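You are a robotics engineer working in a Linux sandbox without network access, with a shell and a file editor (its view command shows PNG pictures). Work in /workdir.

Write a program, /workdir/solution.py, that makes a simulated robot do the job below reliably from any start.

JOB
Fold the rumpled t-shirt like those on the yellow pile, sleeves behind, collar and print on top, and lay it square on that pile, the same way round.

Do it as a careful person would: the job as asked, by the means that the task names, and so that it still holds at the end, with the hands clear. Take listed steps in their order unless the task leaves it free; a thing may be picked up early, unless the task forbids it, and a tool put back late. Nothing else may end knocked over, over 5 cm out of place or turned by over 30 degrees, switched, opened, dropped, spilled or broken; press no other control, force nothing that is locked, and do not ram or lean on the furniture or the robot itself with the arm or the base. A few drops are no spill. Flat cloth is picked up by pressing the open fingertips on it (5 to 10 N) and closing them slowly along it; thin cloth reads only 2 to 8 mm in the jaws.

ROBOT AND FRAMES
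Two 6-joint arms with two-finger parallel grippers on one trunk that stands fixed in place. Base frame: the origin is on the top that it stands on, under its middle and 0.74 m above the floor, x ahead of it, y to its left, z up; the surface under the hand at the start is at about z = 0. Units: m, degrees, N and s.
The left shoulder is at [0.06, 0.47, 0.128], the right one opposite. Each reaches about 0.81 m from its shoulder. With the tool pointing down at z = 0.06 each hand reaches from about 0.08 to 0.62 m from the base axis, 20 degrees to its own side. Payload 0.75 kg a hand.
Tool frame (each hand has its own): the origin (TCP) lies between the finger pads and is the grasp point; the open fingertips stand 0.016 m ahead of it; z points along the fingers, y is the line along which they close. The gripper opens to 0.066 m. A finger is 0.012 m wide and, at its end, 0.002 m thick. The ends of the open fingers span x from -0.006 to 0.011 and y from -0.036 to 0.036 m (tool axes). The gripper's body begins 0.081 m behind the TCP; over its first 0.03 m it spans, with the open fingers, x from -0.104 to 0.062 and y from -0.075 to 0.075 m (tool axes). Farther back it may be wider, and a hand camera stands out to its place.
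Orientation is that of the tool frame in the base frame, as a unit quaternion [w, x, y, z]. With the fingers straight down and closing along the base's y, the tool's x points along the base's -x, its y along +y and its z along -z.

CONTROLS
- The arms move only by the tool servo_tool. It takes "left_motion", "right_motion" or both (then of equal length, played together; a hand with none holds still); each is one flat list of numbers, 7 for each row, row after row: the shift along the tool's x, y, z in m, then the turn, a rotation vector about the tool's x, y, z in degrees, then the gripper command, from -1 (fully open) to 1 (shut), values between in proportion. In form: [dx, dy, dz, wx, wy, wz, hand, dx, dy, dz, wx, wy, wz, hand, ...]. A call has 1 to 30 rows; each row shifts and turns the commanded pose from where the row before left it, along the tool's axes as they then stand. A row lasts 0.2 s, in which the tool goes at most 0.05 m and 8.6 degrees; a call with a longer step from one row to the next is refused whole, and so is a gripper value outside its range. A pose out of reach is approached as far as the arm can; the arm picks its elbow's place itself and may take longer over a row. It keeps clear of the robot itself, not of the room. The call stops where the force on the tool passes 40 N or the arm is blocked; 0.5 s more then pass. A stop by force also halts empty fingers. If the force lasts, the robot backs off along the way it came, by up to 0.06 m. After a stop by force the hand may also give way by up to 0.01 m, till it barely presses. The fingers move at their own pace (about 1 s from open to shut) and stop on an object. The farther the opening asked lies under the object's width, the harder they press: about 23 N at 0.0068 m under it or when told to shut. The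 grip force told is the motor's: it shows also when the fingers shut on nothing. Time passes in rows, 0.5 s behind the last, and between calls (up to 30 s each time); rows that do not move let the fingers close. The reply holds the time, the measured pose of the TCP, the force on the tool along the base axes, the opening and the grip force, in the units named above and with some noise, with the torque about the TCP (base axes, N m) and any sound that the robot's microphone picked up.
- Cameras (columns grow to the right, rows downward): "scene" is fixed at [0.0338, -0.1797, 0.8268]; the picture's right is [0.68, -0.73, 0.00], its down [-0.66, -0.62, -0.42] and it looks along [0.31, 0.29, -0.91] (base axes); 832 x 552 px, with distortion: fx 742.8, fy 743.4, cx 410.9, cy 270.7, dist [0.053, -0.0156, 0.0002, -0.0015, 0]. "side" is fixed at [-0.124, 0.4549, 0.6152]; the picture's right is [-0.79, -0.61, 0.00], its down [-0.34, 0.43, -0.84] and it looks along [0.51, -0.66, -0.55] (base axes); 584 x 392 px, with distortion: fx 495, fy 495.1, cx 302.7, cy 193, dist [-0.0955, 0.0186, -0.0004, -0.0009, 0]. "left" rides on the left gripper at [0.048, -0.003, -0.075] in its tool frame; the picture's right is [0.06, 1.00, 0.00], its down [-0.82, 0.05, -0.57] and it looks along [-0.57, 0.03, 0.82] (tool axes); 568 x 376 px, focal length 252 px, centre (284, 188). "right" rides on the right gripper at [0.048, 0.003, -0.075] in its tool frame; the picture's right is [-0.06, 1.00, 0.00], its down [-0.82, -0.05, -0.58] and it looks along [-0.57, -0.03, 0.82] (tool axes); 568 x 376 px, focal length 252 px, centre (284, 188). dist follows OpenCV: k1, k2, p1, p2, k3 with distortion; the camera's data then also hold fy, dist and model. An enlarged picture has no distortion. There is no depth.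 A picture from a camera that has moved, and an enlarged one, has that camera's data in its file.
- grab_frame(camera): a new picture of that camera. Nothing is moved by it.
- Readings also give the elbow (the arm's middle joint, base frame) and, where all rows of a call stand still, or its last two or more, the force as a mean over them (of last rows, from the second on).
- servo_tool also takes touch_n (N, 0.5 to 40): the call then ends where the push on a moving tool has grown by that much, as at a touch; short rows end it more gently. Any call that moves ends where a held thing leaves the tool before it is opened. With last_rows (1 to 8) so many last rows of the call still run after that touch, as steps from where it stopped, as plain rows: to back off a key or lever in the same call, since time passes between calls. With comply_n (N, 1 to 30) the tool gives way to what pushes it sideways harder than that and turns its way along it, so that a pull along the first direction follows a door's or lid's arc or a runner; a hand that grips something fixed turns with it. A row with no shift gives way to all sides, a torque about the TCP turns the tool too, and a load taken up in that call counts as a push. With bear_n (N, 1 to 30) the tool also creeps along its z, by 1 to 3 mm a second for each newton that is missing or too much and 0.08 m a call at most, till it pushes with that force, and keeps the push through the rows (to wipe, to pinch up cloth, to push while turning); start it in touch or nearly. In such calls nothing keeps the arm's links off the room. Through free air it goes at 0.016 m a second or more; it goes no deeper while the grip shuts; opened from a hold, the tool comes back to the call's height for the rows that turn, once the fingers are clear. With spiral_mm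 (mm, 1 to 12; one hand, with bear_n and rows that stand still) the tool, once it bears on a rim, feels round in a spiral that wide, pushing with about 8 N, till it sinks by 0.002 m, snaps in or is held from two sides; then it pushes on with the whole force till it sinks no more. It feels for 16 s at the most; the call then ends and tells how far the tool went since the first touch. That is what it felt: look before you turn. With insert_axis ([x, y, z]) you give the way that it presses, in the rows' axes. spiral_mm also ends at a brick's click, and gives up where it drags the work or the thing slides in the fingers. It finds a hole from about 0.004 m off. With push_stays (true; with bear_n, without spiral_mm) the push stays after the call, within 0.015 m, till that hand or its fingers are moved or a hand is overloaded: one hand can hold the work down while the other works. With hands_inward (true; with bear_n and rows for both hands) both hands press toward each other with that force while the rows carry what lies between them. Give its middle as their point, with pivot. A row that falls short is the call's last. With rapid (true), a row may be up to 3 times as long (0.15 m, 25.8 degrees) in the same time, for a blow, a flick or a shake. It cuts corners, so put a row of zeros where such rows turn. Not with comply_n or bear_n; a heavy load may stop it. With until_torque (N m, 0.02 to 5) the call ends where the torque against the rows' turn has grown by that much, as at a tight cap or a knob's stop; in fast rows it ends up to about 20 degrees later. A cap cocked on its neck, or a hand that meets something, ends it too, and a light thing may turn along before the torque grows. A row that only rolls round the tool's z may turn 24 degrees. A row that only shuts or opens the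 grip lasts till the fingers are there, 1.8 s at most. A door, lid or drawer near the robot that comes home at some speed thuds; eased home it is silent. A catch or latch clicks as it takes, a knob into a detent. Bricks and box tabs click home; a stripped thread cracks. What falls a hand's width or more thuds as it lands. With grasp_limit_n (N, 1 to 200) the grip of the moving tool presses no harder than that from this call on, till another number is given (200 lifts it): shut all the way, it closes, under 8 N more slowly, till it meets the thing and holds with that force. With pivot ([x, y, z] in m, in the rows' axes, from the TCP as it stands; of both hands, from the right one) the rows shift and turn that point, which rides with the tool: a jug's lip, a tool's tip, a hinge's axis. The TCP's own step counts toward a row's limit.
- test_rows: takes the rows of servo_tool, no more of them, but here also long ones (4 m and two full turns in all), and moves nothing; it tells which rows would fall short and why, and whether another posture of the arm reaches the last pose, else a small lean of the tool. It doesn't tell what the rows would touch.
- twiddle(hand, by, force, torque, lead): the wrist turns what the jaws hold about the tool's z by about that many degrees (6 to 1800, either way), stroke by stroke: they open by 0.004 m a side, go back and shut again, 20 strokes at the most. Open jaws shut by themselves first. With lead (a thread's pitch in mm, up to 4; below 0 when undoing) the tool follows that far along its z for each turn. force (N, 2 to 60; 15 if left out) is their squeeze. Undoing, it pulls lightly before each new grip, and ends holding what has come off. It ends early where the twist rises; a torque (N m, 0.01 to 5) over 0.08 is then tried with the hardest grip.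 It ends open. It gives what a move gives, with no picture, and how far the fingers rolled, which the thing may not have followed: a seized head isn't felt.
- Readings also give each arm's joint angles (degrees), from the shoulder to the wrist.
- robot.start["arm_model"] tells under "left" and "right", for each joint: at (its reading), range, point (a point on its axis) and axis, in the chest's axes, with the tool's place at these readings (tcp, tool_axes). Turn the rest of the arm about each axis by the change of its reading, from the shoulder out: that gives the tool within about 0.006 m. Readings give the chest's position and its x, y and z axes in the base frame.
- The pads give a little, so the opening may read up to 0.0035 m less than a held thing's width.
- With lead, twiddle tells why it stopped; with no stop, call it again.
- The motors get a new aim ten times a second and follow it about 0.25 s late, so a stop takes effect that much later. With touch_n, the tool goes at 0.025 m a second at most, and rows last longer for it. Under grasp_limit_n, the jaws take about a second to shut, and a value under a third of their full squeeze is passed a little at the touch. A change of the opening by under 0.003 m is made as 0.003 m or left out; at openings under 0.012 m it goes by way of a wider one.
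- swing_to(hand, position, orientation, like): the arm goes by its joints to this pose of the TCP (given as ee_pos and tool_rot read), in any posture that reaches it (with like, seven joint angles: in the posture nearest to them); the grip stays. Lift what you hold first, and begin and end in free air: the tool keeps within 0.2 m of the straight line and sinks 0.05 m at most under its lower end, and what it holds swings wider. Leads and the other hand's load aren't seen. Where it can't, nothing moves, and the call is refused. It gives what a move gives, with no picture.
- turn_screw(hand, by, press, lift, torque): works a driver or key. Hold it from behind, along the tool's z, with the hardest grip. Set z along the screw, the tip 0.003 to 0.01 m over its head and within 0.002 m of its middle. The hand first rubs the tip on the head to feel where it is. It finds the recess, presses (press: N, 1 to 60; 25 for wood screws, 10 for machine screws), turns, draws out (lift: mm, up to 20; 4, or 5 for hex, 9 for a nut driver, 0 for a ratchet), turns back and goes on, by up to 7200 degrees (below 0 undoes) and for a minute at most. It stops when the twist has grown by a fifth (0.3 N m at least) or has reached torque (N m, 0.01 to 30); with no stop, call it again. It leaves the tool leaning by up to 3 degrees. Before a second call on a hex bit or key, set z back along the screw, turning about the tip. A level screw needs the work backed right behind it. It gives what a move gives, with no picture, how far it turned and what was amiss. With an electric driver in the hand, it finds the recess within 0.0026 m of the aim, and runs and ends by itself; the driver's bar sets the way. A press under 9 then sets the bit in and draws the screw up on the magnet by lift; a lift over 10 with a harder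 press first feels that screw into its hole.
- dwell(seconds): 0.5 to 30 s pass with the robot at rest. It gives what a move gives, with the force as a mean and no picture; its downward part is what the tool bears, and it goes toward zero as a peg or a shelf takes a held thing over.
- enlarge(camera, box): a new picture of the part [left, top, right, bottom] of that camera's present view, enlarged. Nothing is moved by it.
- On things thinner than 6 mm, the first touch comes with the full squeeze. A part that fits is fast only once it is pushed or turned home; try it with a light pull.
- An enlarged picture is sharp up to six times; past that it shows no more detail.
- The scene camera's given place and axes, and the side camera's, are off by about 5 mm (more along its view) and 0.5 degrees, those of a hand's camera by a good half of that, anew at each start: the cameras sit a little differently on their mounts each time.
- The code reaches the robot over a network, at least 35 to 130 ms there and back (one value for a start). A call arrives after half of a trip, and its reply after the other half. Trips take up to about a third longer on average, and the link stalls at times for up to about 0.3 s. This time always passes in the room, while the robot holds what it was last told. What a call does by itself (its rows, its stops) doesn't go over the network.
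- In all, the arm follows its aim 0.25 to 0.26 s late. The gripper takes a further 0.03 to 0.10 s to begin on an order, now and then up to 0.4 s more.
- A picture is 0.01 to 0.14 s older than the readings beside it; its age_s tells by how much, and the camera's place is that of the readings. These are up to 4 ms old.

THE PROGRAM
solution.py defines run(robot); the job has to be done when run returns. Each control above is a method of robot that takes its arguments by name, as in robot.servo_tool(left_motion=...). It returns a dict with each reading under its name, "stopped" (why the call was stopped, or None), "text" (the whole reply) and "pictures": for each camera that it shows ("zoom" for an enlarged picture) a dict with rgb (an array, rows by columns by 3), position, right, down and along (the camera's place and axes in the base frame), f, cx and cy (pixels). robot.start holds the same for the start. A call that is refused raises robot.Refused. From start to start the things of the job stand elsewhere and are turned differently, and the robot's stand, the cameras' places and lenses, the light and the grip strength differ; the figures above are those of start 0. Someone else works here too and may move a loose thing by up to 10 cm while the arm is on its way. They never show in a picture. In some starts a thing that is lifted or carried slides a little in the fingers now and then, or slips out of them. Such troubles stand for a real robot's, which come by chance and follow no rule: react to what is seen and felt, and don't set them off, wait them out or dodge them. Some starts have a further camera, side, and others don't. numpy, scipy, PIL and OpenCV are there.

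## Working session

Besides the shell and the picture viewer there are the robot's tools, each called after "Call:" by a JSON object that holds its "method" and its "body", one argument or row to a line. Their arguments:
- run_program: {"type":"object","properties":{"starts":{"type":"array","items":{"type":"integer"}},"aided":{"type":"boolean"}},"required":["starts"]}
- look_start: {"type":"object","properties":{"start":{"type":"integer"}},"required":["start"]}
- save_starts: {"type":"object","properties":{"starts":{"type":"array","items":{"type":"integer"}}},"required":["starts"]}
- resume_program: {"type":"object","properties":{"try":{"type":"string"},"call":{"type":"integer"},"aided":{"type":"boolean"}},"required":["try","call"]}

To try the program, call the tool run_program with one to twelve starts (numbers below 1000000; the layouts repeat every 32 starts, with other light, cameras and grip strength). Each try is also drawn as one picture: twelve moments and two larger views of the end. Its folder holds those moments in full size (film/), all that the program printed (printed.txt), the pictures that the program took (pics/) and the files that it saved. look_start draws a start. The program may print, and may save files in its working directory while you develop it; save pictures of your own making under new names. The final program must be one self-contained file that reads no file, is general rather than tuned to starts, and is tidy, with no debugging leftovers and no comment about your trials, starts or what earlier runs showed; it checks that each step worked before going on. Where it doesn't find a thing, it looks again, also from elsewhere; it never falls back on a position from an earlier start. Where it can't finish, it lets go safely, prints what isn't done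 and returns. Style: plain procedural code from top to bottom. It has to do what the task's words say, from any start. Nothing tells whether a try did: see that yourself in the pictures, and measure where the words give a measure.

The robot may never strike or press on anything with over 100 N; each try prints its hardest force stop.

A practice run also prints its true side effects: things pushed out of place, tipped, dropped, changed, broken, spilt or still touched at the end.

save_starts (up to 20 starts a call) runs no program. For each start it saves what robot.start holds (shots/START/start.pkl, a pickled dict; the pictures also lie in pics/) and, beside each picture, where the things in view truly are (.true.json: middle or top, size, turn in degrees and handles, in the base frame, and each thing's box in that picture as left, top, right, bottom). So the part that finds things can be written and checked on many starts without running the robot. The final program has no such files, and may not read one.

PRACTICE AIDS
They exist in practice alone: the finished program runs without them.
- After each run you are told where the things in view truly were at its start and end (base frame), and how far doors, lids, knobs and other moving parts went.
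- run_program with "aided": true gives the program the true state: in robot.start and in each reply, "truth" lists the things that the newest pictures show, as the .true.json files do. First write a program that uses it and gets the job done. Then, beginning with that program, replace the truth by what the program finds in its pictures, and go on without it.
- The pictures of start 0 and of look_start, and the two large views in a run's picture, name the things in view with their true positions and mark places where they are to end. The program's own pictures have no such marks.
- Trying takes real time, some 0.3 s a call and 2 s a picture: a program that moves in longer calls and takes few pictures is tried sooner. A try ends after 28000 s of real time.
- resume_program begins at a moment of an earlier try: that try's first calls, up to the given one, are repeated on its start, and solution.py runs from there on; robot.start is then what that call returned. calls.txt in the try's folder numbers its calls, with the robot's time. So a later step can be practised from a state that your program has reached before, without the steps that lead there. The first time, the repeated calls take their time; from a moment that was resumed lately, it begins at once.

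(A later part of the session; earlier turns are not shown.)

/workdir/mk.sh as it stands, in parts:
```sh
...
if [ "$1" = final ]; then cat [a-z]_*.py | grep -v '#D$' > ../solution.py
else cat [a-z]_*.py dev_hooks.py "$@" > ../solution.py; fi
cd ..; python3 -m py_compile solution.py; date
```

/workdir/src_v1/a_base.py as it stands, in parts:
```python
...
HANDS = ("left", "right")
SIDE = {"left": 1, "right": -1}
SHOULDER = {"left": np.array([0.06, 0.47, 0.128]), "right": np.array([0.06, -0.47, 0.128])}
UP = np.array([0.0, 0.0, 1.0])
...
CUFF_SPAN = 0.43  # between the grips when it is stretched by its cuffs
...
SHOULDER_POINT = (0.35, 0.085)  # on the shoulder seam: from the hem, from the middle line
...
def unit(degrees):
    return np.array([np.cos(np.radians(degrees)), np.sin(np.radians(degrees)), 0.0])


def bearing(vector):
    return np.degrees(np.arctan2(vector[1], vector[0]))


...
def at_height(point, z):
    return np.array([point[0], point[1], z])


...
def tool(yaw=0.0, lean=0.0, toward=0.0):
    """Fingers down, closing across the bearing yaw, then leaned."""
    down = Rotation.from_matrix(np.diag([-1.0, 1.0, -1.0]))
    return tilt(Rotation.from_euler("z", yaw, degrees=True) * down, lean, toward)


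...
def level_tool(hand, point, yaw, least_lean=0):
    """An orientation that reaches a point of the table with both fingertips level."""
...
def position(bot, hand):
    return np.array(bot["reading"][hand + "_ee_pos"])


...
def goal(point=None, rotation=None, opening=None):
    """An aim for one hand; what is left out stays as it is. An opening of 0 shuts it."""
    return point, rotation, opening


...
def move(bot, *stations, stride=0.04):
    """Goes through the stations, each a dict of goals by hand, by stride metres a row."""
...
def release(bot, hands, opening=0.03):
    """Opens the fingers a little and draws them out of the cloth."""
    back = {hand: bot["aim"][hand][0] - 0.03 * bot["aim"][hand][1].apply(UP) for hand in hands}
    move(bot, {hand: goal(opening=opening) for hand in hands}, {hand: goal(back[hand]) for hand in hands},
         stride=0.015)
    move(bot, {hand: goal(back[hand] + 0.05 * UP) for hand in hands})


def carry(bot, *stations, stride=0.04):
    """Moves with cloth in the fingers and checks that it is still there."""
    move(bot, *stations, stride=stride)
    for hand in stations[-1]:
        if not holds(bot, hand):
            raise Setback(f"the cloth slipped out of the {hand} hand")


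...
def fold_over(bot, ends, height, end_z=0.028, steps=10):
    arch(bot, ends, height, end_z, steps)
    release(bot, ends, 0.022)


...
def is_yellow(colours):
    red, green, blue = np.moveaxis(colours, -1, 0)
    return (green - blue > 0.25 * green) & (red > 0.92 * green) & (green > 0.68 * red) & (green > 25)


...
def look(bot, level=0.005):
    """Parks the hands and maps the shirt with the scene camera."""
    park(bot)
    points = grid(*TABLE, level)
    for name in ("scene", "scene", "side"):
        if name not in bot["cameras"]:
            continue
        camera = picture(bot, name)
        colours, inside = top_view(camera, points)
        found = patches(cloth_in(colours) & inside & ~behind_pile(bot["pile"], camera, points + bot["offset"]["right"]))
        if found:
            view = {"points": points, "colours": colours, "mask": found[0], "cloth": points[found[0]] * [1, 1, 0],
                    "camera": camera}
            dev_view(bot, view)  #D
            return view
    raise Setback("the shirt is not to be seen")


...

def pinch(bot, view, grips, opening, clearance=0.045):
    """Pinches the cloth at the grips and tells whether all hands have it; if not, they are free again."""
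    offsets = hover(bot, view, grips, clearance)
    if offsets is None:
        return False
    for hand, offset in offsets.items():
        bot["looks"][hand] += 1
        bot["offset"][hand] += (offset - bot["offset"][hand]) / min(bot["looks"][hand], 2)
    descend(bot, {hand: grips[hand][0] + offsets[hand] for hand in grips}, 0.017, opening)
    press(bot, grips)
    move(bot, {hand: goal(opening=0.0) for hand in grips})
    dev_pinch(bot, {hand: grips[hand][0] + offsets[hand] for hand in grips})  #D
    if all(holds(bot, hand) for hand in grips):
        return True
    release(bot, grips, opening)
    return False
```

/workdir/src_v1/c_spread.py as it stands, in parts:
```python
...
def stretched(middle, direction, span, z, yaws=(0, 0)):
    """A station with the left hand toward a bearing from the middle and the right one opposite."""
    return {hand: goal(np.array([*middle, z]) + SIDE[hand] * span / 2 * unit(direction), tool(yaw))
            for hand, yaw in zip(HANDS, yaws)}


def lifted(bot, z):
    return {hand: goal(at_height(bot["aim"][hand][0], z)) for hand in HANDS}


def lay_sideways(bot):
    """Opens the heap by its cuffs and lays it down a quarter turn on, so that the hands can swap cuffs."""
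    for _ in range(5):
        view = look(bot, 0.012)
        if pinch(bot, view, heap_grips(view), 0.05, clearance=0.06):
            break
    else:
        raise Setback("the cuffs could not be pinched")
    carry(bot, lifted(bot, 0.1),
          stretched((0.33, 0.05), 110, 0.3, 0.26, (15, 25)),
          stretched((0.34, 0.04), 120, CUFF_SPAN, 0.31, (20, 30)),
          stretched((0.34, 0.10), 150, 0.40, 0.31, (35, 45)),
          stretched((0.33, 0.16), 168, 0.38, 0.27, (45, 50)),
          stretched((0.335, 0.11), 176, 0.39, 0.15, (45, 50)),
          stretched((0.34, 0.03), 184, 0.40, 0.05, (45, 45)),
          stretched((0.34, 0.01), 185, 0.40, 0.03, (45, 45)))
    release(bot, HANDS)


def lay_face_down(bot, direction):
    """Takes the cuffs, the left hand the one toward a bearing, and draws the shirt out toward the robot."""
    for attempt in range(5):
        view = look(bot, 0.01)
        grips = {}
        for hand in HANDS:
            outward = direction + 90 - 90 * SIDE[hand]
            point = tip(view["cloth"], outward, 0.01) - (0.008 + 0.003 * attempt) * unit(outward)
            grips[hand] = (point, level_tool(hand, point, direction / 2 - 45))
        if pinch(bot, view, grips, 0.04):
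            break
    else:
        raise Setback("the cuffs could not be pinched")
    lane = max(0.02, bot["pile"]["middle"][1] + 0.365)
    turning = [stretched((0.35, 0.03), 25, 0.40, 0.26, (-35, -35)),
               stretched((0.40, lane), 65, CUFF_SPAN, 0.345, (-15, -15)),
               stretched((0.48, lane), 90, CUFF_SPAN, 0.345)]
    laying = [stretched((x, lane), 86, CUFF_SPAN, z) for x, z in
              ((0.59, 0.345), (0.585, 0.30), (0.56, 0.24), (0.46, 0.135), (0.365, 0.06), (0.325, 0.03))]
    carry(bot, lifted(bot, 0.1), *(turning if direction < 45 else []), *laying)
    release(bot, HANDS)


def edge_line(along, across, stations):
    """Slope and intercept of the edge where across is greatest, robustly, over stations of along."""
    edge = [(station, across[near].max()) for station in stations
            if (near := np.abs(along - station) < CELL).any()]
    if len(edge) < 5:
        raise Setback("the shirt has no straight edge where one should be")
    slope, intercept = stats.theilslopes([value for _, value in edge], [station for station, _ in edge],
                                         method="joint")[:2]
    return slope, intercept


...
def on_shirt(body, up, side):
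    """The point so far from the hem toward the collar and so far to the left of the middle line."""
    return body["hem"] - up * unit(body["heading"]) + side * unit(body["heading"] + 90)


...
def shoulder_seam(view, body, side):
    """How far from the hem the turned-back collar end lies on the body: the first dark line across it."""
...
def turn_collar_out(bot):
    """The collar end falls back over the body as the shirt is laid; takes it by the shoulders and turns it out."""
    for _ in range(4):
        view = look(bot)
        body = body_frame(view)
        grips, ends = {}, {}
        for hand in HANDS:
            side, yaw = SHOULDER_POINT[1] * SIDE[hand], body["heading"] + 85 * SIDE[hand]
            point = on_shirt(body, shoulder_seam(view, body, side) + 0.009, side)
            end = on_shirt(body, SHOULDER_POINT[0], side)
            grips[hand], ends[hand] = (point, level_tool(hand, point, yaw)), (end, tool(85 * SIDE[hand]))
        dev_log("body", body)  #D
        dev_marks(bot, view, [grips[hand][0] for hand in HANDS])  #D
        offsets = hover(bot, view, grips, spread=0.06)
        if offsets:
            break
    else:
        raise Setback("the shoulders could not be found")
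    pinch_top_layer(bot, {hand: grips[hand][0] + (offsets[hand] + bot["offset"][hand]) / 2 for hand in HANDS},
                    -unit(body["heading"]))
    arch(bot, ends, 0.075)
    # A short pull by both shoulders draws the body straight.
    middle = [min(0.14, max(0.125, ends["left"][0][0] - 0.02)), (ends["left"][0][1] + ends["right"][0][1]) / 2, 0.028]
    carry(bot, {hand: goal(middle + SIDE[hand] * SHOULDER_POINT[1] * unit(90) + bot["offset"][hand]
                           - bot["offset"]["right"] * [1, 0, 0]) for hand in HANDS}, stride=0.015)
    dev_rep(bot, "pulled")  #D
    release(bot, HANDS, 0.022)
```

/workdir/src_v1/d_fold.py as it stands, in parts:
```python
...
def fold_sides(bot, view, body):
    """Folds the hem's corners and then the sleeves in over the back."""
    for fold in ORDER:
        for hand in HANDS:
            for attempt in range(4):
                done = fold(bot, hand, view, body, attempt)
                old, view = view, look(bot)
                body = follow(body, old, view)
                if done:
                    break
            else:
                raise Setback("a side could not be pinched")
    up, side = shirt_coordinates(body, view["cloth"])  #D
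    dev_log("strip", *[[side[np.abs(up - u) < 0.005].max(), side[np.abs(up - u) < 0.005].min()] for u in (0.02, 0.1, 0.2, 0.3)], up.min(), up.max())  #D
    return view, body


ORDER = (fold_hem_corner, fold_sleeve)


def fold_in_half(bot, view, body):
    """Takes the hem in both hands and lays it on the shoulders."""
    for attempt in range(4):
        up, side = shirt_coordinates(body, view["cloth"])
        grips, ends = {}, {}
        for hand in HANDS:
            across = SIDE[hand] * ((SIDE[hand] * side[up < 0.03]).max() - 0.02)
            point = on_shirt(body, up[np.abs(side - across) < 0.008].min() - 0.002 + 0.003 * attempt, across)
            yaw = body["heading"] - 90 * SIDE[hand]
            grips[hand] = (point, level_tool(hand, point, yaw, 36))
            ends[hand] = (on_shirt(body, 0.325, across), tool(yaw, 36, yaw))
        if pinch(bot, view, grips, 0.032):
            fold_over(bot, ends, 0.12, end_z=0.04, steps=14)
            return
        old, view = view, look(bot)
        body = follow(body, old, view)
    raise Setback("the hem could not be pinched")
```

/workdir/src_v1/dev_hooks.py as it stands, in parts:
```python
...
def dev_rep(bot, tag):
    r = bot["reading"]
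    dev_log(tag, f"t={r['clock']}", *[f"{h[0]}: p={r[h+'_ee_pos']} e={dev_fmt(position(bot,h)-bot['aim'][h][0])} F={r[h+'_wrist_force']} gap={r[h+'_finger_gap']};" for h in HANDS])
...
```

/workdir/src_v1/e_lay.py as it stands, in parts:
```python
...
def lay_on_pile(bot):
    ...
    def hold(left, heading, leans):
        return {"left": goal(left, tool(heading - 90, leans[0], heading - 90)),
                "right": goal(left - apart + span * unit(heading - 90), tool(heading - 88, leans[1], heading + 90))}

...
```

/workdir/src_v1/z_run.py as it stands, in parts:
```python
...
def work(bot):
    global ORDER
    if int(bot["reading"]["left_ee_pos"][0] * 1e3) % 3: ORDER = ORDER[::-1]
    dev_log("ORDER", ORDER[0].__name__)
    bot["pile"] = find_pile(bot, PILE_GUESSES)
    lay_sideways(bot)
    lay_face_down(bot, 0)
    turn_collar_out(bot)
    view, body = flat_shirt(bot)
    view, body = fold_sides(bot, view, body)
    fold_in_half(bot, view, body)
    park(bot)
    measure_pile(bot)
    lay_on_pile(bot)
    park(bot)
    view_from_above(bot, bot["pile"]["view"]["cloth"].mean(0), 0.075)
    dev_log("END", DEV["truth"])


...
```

View /workdir/v/a.png

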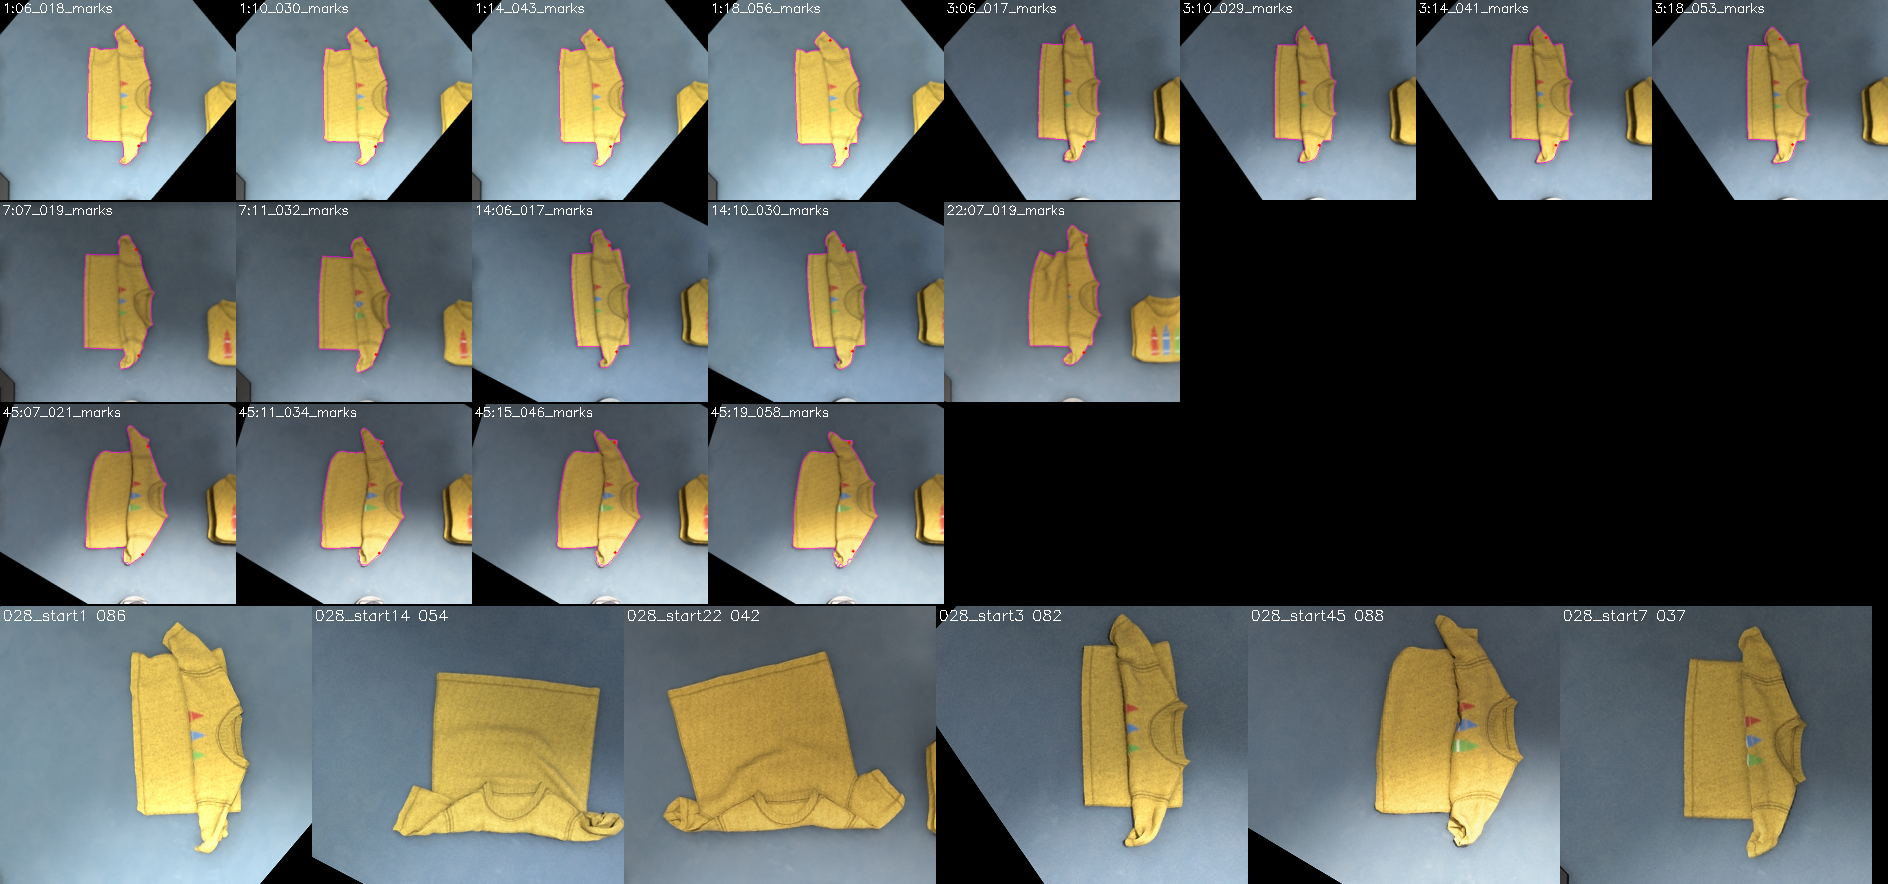

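```bash
cd /workdir; python3 - <<'EOF'
def sub(f,a,b):
    s=open(f).read(); assert a in s,(f,a); open(f,'w').write(s.replace(a,b))
def between(f,a,b,new):
    s=open(f).read(); i=s.index(a); j=s.index(b,i) if b else len(s); open(f,'w').write(s[:i]+new+s[j:])
A,C,D,E,Z,H=['src/'+n for n in ('a_base.py','c_spread.py','d_fold.py','e_lay.py','z_run.py','dev_hooks.py')]
sub(A,'''    return (green - blue > 0.25 * green) & (red''','''    least = np.interp(green, (235, 252), (0.25, 0.1))  # overexposed yellow turns pale
    return (green - blue > least * green) & (red''')
between(C,'''    carry(bot, lifted(bot, 0.1),
          stretched((0.33, 0.05), 110''','def lay_face_down','''    turning = [stretched((0.33, 0.05), 110, 0.3, 0.26, (15, 25)),
               stretched((0.34, 0.04), 120, CUFF_SPAN, 0.31, (20, 30)),
               stretched((0.345, 0.09), 150, 0.41, 0.33, (35, 45)),
               stretched((0.345, 0.12), 165, 0.40, 0.30, (45, 50))]
    # Going back over the table at the end unrolls the collar end, which hangs ahead of the body.
    laying = [stretched((0.35, y), 180, 0.40, z, (45, 45)) for y, z in
              ((0.02, 0.20), (-0.10, 0.13), (-0.10, 0.08), (-0.06, 0.045), (0.0, 0.03), (0.02, 0.03))]
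    carry(bot, lifted(bot, 0.1), *turning, *laying)
    release(bot, HANDS)


def work_place(pile):
    """Where the shirt is to be folded: its sleeve clear of the pile, its hem in reach of both hands."""
    cuff_line = np.array([0.23, max(0.02, pile["middle"][1] + 0.385), 0.0])
    heading = bearing(np.array([0.49, 0.03, 0.0]) - cuff_line) * 0.6
    return {"hem": cuff_line + 0.26 * unit(heading), "heading": heading}


''')
between(C,'    lane = max(0.02','def edge_line','''    place = work_place(bot["pile"])
    turning = [stretched((0.35, 0.03), 25, 0.40, 0.26, (-35, -35)),
               stretched((0.40, 0.04), 62, CUFF_SPAN, 0.345, (-15, -15)),
               stretched((0.48, 0.04), 80, CUFF_SPAN, 0.345)]
    laying = [stretched(on_shirt(place, up, 0)[:2], place["heading"] + 87, CUFF_SPAN, z, [place["heading"]] * 2)
              for up, z in ((-0.09, 0.345), (-0.085, 0.30), (-0.06, 0.24), (0.035, 0.135), (0.13, 0.06), (0.17, 0.03))]
    carry(bot, lifted(bot, 0.1), *(turning if direction < 45 else []), *laying)
    release(bot, HANDS)


''')
sub(C,'shoulder_seam(view, body, side) + 0.009','shoulder_seam(view, body, side) + 0.015')
sub(C,'''(end, tool(85 * SIDE[hand]))''','''(end, level_tool(hand, end, yaw))''')
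between(C,'    middle = [min(0.14','    dev_rep(bot, "pulled")','''    place = work_place(bot["pile"])
    station = {}
    for hand in HANDS:
        end = on_shirt(place, SHOULDER_POINT[0], SHOULDER_POINT[1] * SIDE[hand])
        station[hand] = goal(at_height(end + bot["offset"][hand] - bot["offset"]["right"], 0.028),
                             level_tool(hand, end, place["heading"] + 85 * SIDE[hand]))
    carry(bot, station, stride=0.015)
''')
sub(D,'ORDER = (fold_hem_corner, fold_sleeve)\n\n\n','')
sub(D,'for fold in ORDER:','for fold in (fold_sleeve, fold_hem_corner):')
sub(D,"Folds the hem's corners and then the sleeves in","Folds the sleeves and then the hem's corners in")
between(D,'            point = on_shirt(body, up[np.abs(side - across)','            fold_over(bot, ends, 0.12','''            point = on_shirt(body, up[np.abs(side - across) < 0.008].min() + 0.004 + 0.003 * attempt, across)
            yaw, end = body["heading"] + 85 * SIDE[hand], on_shirt(body, 0.325, across)
            grips[hand], ends[hand] = (point, level_tool(hand, point, yaw, 18)), (end, level_tool(hand, end, yaw, 18))
        if pinch(bot, view, grips, 0.036):
''')
sub(A,'''    move(bot, {hand: goal(opening=0.0) for hand in grips})
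    dev_pinch''','''    shut(bot, grips)
    dev_pinch''')
sub(A,'def pinch(bot','''def shut(bot, hands):
    """Shuts the fingers; if they bear too hard on the table as they close, eases the hands and goes on."""
    try:
        move(bot, {hand: goal(opening=0.0) for hand in hands})
    except Setback:
        move(bot, {hand: goal(position(bot, hand) - 0.003 * UP) for hand in hands})
        move(bot, {hand: goal(opening=0.0) for hand in hands})


def pinch(bot''')
sub(E,'''        return {"left": goal(left, tool(heading - 90, leans[0], heading - 90)),''','''        outward = bearing(left - SHOULDER["left"])
        return {"left": goal(left, tool(heading - 90, leans[0], outward if leans[0] > 40 else heading - 90)),''')
sub(E,'< 0.795','< 0.79')
between(Z,'    global ORDER','    bot["pile"]','')
EOF
./mk.sh; grep STOP runs/028_start7/log.txt | grep -o "out of reach.*" | cut -c1-300; grep STOP runs/028_start7/log.txt | cut -c1-700
```

```text
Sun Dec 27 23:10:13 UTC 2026
out of reach, approached as far as the arm can: row 10 (row 10: the arm would meet the other arm; short by 0.018 m and 2.0 degrees) | right_ee_pos: [0.191, -0.027, 0.1342] | right_tool_rot: [0.006, 0.123, 0.992, -0.004] | right_wrist_force: [-3.2, -15.1, -4.6] | right_wrist_torque: [0.29, -0.14, 0.0
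#33 STOP clock: 44.0 | left_ee_pos: [0.459, 0.0089, 0.1251] | left_tool_rot: [0.382, -0.041, 0.923, 0.02] | left_wrist_force: [-9.0, 19.3, -0.8] | left_wrist_torque: [-0.21, 0.07, -0.19] | left_finger_gap: 0.0661 | left_grasp_force: 0.0 | left_joint angles: [61.4, 41.7, 0.0, 57.2, -44.7, 67.5, 79.2] | left_elbow: [0.1768, 0.2559, 0.3129] | left hand out of reach, approached as far as the arm can: row 10 (row 10: the arm would meet the other arm; short by 0.018 m and 2.0 degrees) | right_ee_pos: [0.191, -0.027, 0.1342] | right_tool_rot: [0.006, 0.123, 0.992, -0.004] | right_wrist_force: [-3.2, -15.1, -4.6] | right_wrist_torque: [0.29, -0.14, 0.05] | right_finger_gap: 0.0661 | right_grasp_forc
```

```bash
cd /workdir && wc -l src/*.py && cat src/a_base.py
```

```text
  435 src/a_base.py
   39 src/b_pile.py
  195 src/c_spread.py
   94 src/d_fold.py
   55 src/dev_hooks.py
   79 src/e_lay.py
   34 src/z_run.py
  931 total
"""Fold the rumpled t-shirt and lay it on the yellow pile.

The shirt is stretched by its cuffs and laid face down with the collar toward the robot.
Its sides are folded in and its hem is folded up to the collar. Both hands then lift it by
the corners of that fold and draw it onto the pile, which turns the print to the top.
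"""
import cv2
import numpy as np
from scipy import ndimage, stats
from scipy.spatial.transform import Rotation

HANDS = ("left", "right")
SIDE = {"left": 1, "right": -1}
SHOULDER = {"left": np.array([0.06, 0.47, 0.128]), "right": np.array([0.06, -0.47, 0.128])}
UP = np.array([0.0, 0.0, 1.0])
WRIST_TO_TCP = 0.2
WRIST_REACH = (0.575, 0.6)  # from the shoulder: at ease, at a stretch
FULL_OPENING = 0.066
TOUCH_Z = 0.02  # height of the TCP when the fingertips stand on flat cloth
CELL = 0.002  # cell size of the maps of the table
TABLE = (0.04, 0.65, -0.52, 0.40)  # x and y limits of those maps

# Measures of the shirt, flat.
CUFF_SPAN = 0.43  # between the grips when it is stretched by its cuffs
BODY_WIDTH = 0.29
LENGTH = 0.378  # from the hem to the tips of the collar
SHOULDER_POINT = (0.35, 0.085)  # on the shoulder seam: from the hem, from the middle line


class Setback(Exception):
    """A step did not work."""


# ---------------------------------------------------------------- geometry

def unit(degrees):
    return np.array([np.cos(np.radians(degrees)), np.sin(np.radians(degrees)), 0.0])


def bearing(vector):
    return np.degrees(np.arctan2(vector[1], vector[0]))


def wrap(degrees):
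    return (degrees + 180) % 360 - 180


def at_height(point, z):
    return np.array([point[0], point[1], z])


def tilt(rotation, lean, toward):
    """The orientation with its fingertips swung by lean degrees toward a bearing."""
    return Rotation.from_rotvec(np.radians(lean) * unit(toward - 90)) * rotation


def tool(yaw=0.0, lean=0.0, toward=0.0):
    """Fingers down, closing across the bearing yaw, then leaned."""
    down = Rotation.from_matrix(np.diag([-1.0, 1.0, -1.0]))
    return tilt(Rotation.from_euler("z", yaw, degrees=True) * down, lean, toward)


def in_reach(hand, point, rotation):
    """The arm is stretched to its last centimetres only once leaning the tool gains little more."""
    axis = rotation.apply(UP)
    stretch = np.interp(np.degrees(np.arccos(np.clip(-axis[2], -1, 1))), (50, 75), WRIST_REACH)
    return np.linalg.norm(point - WRIST_TO_TCP * axis - SHOULDER[hand]) <= stretch


def lean_to_reach(hand, point, rotation):
    """The orientation leaned away from the shoulder as far as the reach needs."""
    outward = bearing(point - SHOULDER[hand])
    for lean in np.arange(0, 110, 0.5):
        leaned = tilt(rotation, lean, outward)
        if in_reach(hand, point, leaned):
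            return leaned
    raise Setback(f"a place is out of the {hand} hand's reach")


def level_tool(hand, point, yaw, least_lean=0):
    """An orientation that reaches a point of the table with both fingertips level."""
    point = at_height(point, 0.05)
    outward = bearing(point - SHOULDER[hand])
    yaw = outward + np.clip(wrap(yaw - outward), -168, 168)
    toward = yaw if abs(wrap(outward - yaw)) < 90 else yaw + 180
    for swing in range(0, 90, 5):
        turn = np.clip(wrap(outward - toward), -swing, swing)
        for lean in range(least_lean, 41 if toward != yaw else 51):
            rotation = tool(yaw + turn, lean, toward + turn)
            if in_reach(hand, point, rotation):
                return rotation
    raise Setback(f"the cloth lies out of the {hand} hand's reach")


# ---------------------------------------------------------------- moving the arms

def position(bot, hand):
    return np.array(bot["reading"][hand + "_ee_pos"])


def orientation(bot, hand):
    w, x, y, z = bot["reading"][hand + "_tool_rot"]
    return Rotation.from_quat([x, y, z, w])


def holds(bot, hand):
    return bot["reading"][hand + "_finger_gap"] > 0.0007


def goal(point=None, rotation=None, opening=None):
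    """An aim for one hand; what is left out stays as it is. An opening of 0 shuts it."""
    return point, rotation, opening


def play(bot, paths):
    """Sends each hand's list of aims to the robot, row by row."""
    for first in range(0, len(next(iter(paths.values()))), 30):
        motions = {}
        for hand, path in paths.items():
            rows = []
            for point, rotation, opening in path[first:first + 30]:
                old_point, old_rotation, _ = bot["aim"][hand]
                rows += [*old_rotation.inv().apply(point - old_point),
                         *(old_rotation.inv() * rotation).as_rotvec(degrees=True),
                         1 - 2 * opening / FULL_OPENING]
                bot["aim"][hand] = (point, rotation, opening)
            motions[hand + "_motion"] = [float(value) for value in rows]
        reply = bot["reading"] = bot["robot"].servo_tool(**motions)
        dev_call(bot, reply)  #D
        astray = any(np.linalg.norm(position(bot, hand) - bot["aim"][hand][0]) > 0.04 for hand in paths)
        if reply["stopped"] or astray or "out of reach" in reply["text"]:
            dev_log("STOP", reply["text"].replace("\n", " | "), bot["aim"])  #D
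            for hand in paths:
                bot["aim"][hand] = (position(bot, hand), orientation(bot, hand), bot["aim"][hand][2])
            raise Setback(f"a move ended early ({reply['stopped'] or 'out of reach'})")


def between(start, end, share):
    turn = (start[1].inv() * end[1]).as_rotvec()
    return start[0] + share * (end[0] - start[0]), start[1] * Rotation.from_rotvec(share * turn), end[2]


def divide(starts, ends, stride):
    """Equal steps, the same number for each hand, that keep to a row's limits."""
    count = 1
    for hand, end in ends.items():
        turn = np.degrees((starts[hand][1].inv() * end[1]).magnitude())
        way = np.linalg.norm(end[0] - starts[hand][0])
        count = max(count, int(np.ceil(max(way / stride, turn / 8.4) - 1e-6)))
    return [{hand: between(starts[hand], end, step / count) for hand, end in ends.items()}
            for step in range(1, count + 1)]


def move(bot, *stations, stride=0.04):
    """Goes through the stations, each a dict of goals by hand, by stride metres a row."""
    hands = [hand for hand in HANDS if any(hand in station for station in stations)]
    asked = {hand: bot["aim"][hand] for hand in hands}
    reached = dict(asked)
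    rows = []
    for station in stations:
        ends = {hand: tuple(old if new is None else new for old, new in zip(asked[hand], station.get(hand, goal())))
                for hand in hands}
        for step in divide(asked, ends, stride):
            step = {hand: (point, lean_to_reach(hand, point, rotation), opening)
                    for hand, (point, rotation, opening) in step.items()}
            rows += divide(reached, step, 0.049)
            reached = step
        asked = ends
    play(bot, {hand: [row[hand] for row in rows] for hand in hands})


def park(bot):
    """Takes both hands up and aside, out of the scene camera's view of the shirt."""
    move(bot, {hand: goal(np.array([0.33, 0.42 * SIDE[hand], 0.26]), tool(), FULL_OPENING) for hand in HANDS},
         stride=0.048)


def release(bot, hands, opening=0.03):
    """Opens the fingers a little and draws them out of the cloth."""
    back = {hand: bot["aim"][hand][0] - 0.03 * bot["aim"][hand][1].apply(UP) for hand in hands}
    move(bot, {hand: goal(opening=opening) for hand in hands}, {hand: goal(back[hand]) for hand in hands},
         stride=0.015)
    move(bot, {hand: goal(back[hand] + 0.05 * UP) for hand in hands})


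def carry(bot, *stations, stride=0.04):
    """Moves with cloth in the fingers and checks that it is still there."""
    move(bot, *stations, stride=stride)
    for hand in stations[-1]:
        if not holds(bot, hand):
            raise Setback(f"the cloth slipped out of the {hand} hand")


def arch(bot, ends, height, end_z=0.028, steps=10):
    """Carries the cloth over an arch to each hand's end, given as (point of the map, orientation)."""
    stations = []
    for share in np.arange(1, steps + 1) / steps:
        z = TOUCH_Z + (end_z - TOUCH_Z) * share + height * np.sin(np.pi * share)
        station = {}
        for hand, (point, rotation) in ends.items():
            place, turned, _ = between(bot["aim"][hand], (point + bot["offset"][hand], rotation, 0),
                                       (1 - np.cos(np.pi * share)) / 2)
            station[hand] = goal(at_height(place, z), turned)
        stations.append(station)
    carry(bot, *stations, stride=0.03)
    dev_rep(bot, "folded")  #D


def fold_over(bot, ends, height, end_z=0.028, steps=10):
    arch(bot, ends, height, end_z, steps)
    release(bot, ends, 0.022)


# ---------------------------------------------------------------- seeing

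def picture(bot, camera):
    reply = bot["robot"].grab_frame(camera=camera)
    dev_call(bot, reply)  #D
    return reply["pictures"][camera]


def project(camera, points):
    """Pixels of points of the base frame; points behind the camera land outside the picture."""
    rays = points - np.array(camera["position"])
    depth = np.maximum(rays @ np.array(camera["along"]), 1e-4)
    x, y = rays @ np.array(camera["right"]) / depth, rays @ np.array(camera["down"]) / depth
    if camera.get("dist") is not None:
        k1, k2, p1, p2, k3 = camera["dist"]
        r2 = np.minimum(x * x + y * y, 1.0)
        radial = 1 + k1 * r2 + k2 * r2 ** 2 + k3 * r2 ** 3
        x, y = (x * radial + 2 * p1 * x * y + p2 * (r2 + 2 * x * x),
                y * radial + p1 * (r2 + 2 * y * y) + 2 * p2 * x * y)
    pixels = np.stack([camera["cx"] + camera["f"] * x, camera["cy"] + camera.get("fy", camera["f"]) * y], -1)
    return np.clip(pixels, -1e4, 1e4).astype(np.float32)


def grid(x0, x1, y0, y1, z):
    """The points of a level map, rows along x and columns along y."""
    x, y = np.meshgrid(np.arange(x0, x1, CELL), np.arange(y0, y1, CELL), indexing="ij")
    return np.stack([x, y, np.full_like(x, z)], -1)


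def top_view(camera, points):
    """The picture's colours at the points of a map, and which of them are in view."""
    pixels = project(camera, points)
    height, width = camera["rgb"].shape[:2]
    inside = (pixels >= 1).all(-1) & (pixels[..., 0] < width - 2) & (pixels[..., 1] < height - 2)
    smooth = cv2.GaussianBlur(np.ascontiguousarray(camera["rgb"]), (0, 0), 0.8)
    return cv2.remap(smooth, pixels[..., 0], pixels[..., 1], cv2.INTER_LINEAR).astype(float), inside


def hand_view(bot, hand, points):
    """A top view by a hand's camera; what lies behind the fingers counts as out of view."""
    camera = picture(bot, hand)
    colours, inside = top_view(camera, points)
    to_tool = orientation(bot, hand).inv()
    eye = to_tool.apply(np.array(camera["position"]) - position(bot, hand))
    rays = to_tool.apply((points - np.array(camera["position"])).reshape(-1, 3)).reshape(points.shape)
    to_tips = (0.016 - eye[2]) / np.maximum(rays[..., 2], 1e-4)
    past_fingers = np.minimum(to_tips, (eye[0] + 0.012) / np.maximum(-rays[..., 0], 1e-4))
    before = eye[0] + to_tips * rays[..., 0] > 0.016
    through = np.abs(eye[1] + past_fingers * rays[..., 1]) < bot["reading"][hand + "_finger_gap"] / 2 - 0.005
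    return colours, inside & (before | through)


def is_yellow(colours):
    red, green, blue = np.moveaxis(colours, -1, 0)
    least = np.interp(green, (235, 252), (0.25, 0.1))  # overexposed yellow turns pale
    return (green - blue > least * green) & (red > 0.92 * green) & (green > 0.68 * red) & (green > 25)


def is_print(colours):
    """The red and the green of the print; its blue is too like the table."""
    red, green, blue = np.moveaxis(colours, -1, 0)
    return ((red > 1.55 * green) & (red > 70)) | ((green > 1.1 * red) & (green > 1.2 * blue) & (green > 50))


def disc(radius):
    size = 2 * int(round(radius / CELL)) + 1
    return cv2.getStructuringElement(cv2.MORPH_ELLIPSE, (size, size))


def cloth_in(colours):
    """Yellow cloth with its print."""
    yellow = cv2.morphologyEx(is_yellow(colours).astype(np.uint8), cv2.MORPH_OPEN, disc(CELL))
    ink = is_print(colours) & (cv2.dilate(yellow, disc(0.012)) > 0)
    cloth = yellow | ink.astype(np.uint8)
    near_ink = cv2.dilate(ink.astype(np.uint8), disc(0.035))
    bridged = cv2.morphologyEx(cloth, cv2.MORPH_CLOSE, disc(0.016)) & near_ink
    return ndimage.binary_fill_holes(cloth | bridged)


def patches(mask):
    """The connected parts of a mask, the largest first."""
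    labels, count = ndimage.label(mask)
    sizes = np.bincount(labels.ravel())[1:]
    return [labels == index + 1 for index in np.argsort(-sizes)[:count] if sizes[index] * CELL ** 2 > 0.004]


def look(bot, level=0.005):
    """Parks the hands and maps the shirt with the scene camera."""
    park(bot)
    points = grid(*TABLE, level)
    for name in ("scene", "scene", "side"):
        if name not in bot["cameras"]:
            continue
        camera = picture(bot, name)
        colours, inside = top_view(camera, points)
        found = patches(cloth_in(colours) & inside & ~behind_pile(bot["pile"], camera, points + bot["offset"]["right"]))
        if found:
            view = {"points": points, "colours": colours, "mask": found[0], "cloth": points[found[0]] * [1, 1, 0],
                    "camera": camera}
            dev_view(bot, view)  #D
            return view
    raise Setback("the shirt is not to be seen")


def behind_pile(pile, camera, points):
    """Which points of a map the pile covers or hides from a camera."""
    eye = np.array(camera["position"])
    hidden = np.zeros(points.shape[:2], bool)
    for z in np.linspace(0, pile["top"], 4):
        offsets = eye + (points - eye) * (eye[2] - z) / (eye[2] - points[..., 2:]) - pile["middle"]
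        hidden |= ((np.abs(offsets @ unit(pile["heading"])) < pile["length"] / 2 + 0.025)
                   & (np.abs(offsets @ unit(pile["heading"] + 90)) < pile["width"] / 2 + 0.025))
    return hidden


def find_offset(bot, hand, view, point, expected, spread=0.04):
    """Where a hand's camera sees the cloth round a point of a map, as an offset from the map.

    Returns None where the two do not agree near the expected offset.
    """
    half, search = int(2 * spread / CELL), int(0.036 / CELL)
    middle = np.round((point[:2] - view["points"][0, 0, :2]) / CELL).astype(int)
    corner = view["points"][0, 0] + CELL * np.append(middle - half, 0) + expected
    size = (2 * half + 0.5) * CELL
    points = grid(corner[0], corner[0] + size, corner[1], corner[1] + size, corner[2])
    colours, inside = hand_view(bot, hand, points)
    weights = inside * np.exp(-((points - point - expected)[..., :2] ** 2).sum(-1) / (2 * spread ** 2))
    seen = np.where(cloth_in(colours), weights, -weights) / max(weights.sum(), 1e-6)
    mapped = np.pad(view["mask"], 2 * (half + search))
    row, column = middle + half + search
    mapped = mapped[row:row + 2 * (half + search) + 1, column:column + 2 * (half + search) + 1]
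    score = cv2.matchTemplate(np.where(mapped, 1, -1).astype(np.float32), seen.astype(np.float32), cv2.TM_CCORR)
    shifts = CELL * (search - np.moveaxis(np.indices(score.shape), 0, -1))
    best = np.unravel_index(np.argmax(score - 2.0 * np.linalg.norm(shifts, axis=-1)), score.shape)
    dev_match(bot, hand, colours, inside, mapped, best, score[best], shifts[best], point, expected)  #D
    if score[best] < 0.7 or np.abs(shifts[best]).max() > 0.032:
        return None
    return expected + np.append(shifts[best], 0.0)


def outline_of(view):
    contours, _ = cv2.findContours(view["mask"].astype(np.uint8), cv2.RETR_EXTERNAL, cv2.CHAIN_APPROX_NONE)
    cells = max(contours, key=len)[:, 0]
    return view["points"][cells[:, 1], cells[:, 0]] * [1, 1, 0]


def tip(points, direction, depth=0.004):
    """The middle of the points that lie farthest toward a bearing."""
    along = points @ unit(direction)
    return points[along > along.max() - depth].mean(0)


# ---------------------------------------------------------------- pinching cloth

def hover(bot, view, grips, clearance=0.045, spread=0.04):
    """Brings the open hands over their grips, given as (point of the map, orientation), and looks again.

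    Returns each hand's offset from the map there, or None if the cloth is no longer where the map has it.
    """
    above = {hand: at_height(point + bot["offset"][hand], TOUCH_Z) - clearance * rotation.apply(UP)
             for hand, (point, rotation) in grips.items()}
    move(bot, {hand: goal(above[hand] + 0.07 * UP, grips[hand][1], FULL_OPENING) for hand in grips},
         {hand: goal(above[hand]) for hand in grips}, stride=0.048)
    offsets = {hand: find_offset(bot, hand, view, grips[hand][0], bot["offset"][hand], spread) for hand in grips}
    if any(offset is None for offset in offsets.values()):
        move(bot, {hand: goal(above[hand] + 0.07 * UP) for hand in grips})
        return None
    return offsets


def descend(bot, points, z, opening):
    """Lowers the hands onto points, allowing for how far they trail their aims."""
    move(bot, {hand: goal(opening=opening) for hand in points})
    station = {}
    for hand, point in points.items():
        trailing = np.clip(position(bot, hand) - bot["aim"][hand][0], -0.01, 0.01)
        overshoot = 0.002 * unit(bearing(point - SHOULDER[hand]))
        margin = 0.04 * (1 + bot["aim"][hand][1].apply(UP)[2])  # a leaned hand touches sooner
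        station[hand] = goal(at_height(point - 0.7 * trailing - overshoot, z + margin))
    move(bot, station, stride=0.02)


def press(bot, hands, force=10.0):
    """Lowers the hands in small steps till the fingertips bear on the table."""
    for _ in range(6):
        station = {}
        for hand in hands:
            missing = force - bot["reading"][hand + "_wrist_force"][2]
            if missing > 1.5 and position(bot, hand)[2] - bot["aim"][hand][0][2] < 0.022:
                station[hand] = goal(bot["aim"][hand][0] - min(0.003 + missing / 1000, 0.01) * UP)
        if not station:
            return
        move(bot, station)


def shut(bot, hands):
    """Shuts the fingers; if they bear too hard on the table as they close, eases the hands and goes on."""
    try:
        move(bot, {hand: goal(opening=0.0) for hand in hands})
    except Setback:
        move(bot, {hand: goal(position(bot, hand) - 0.003 * UP) for hand in hands})
        move(bot, {hand: goal(opening=0.0) for hand in hands})


def pinch(bot, view, grips, opening, clearance=0.045):
    """Pinches the cloth at the grips and tells whether all hands have it; if not, they are free again."""
    offsets = hover(bot, view, grips, clearance)
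    if offsets is None:
        return False
    for hand, offset in offsets.items():
        bot["looks"][hand] += 1
        bot["offset"][hand] += (offset - bot["offset"][hand]) / min(bot["looks"][hand], 2)
    descend(bot, {hand: grips[hand][0] + offsets[hand] for hand in grips}, 0.017, opening)
    press(bot, grips)
    shut(bot, grips)
    dev_pinch(bot, {hand: grips[hand][0] + offsets[hand] for hand in grips})  #D
    if all(holds(bot, hand) for hand in grips):
        return True
    release(bot, grips, opening)
    return False
```

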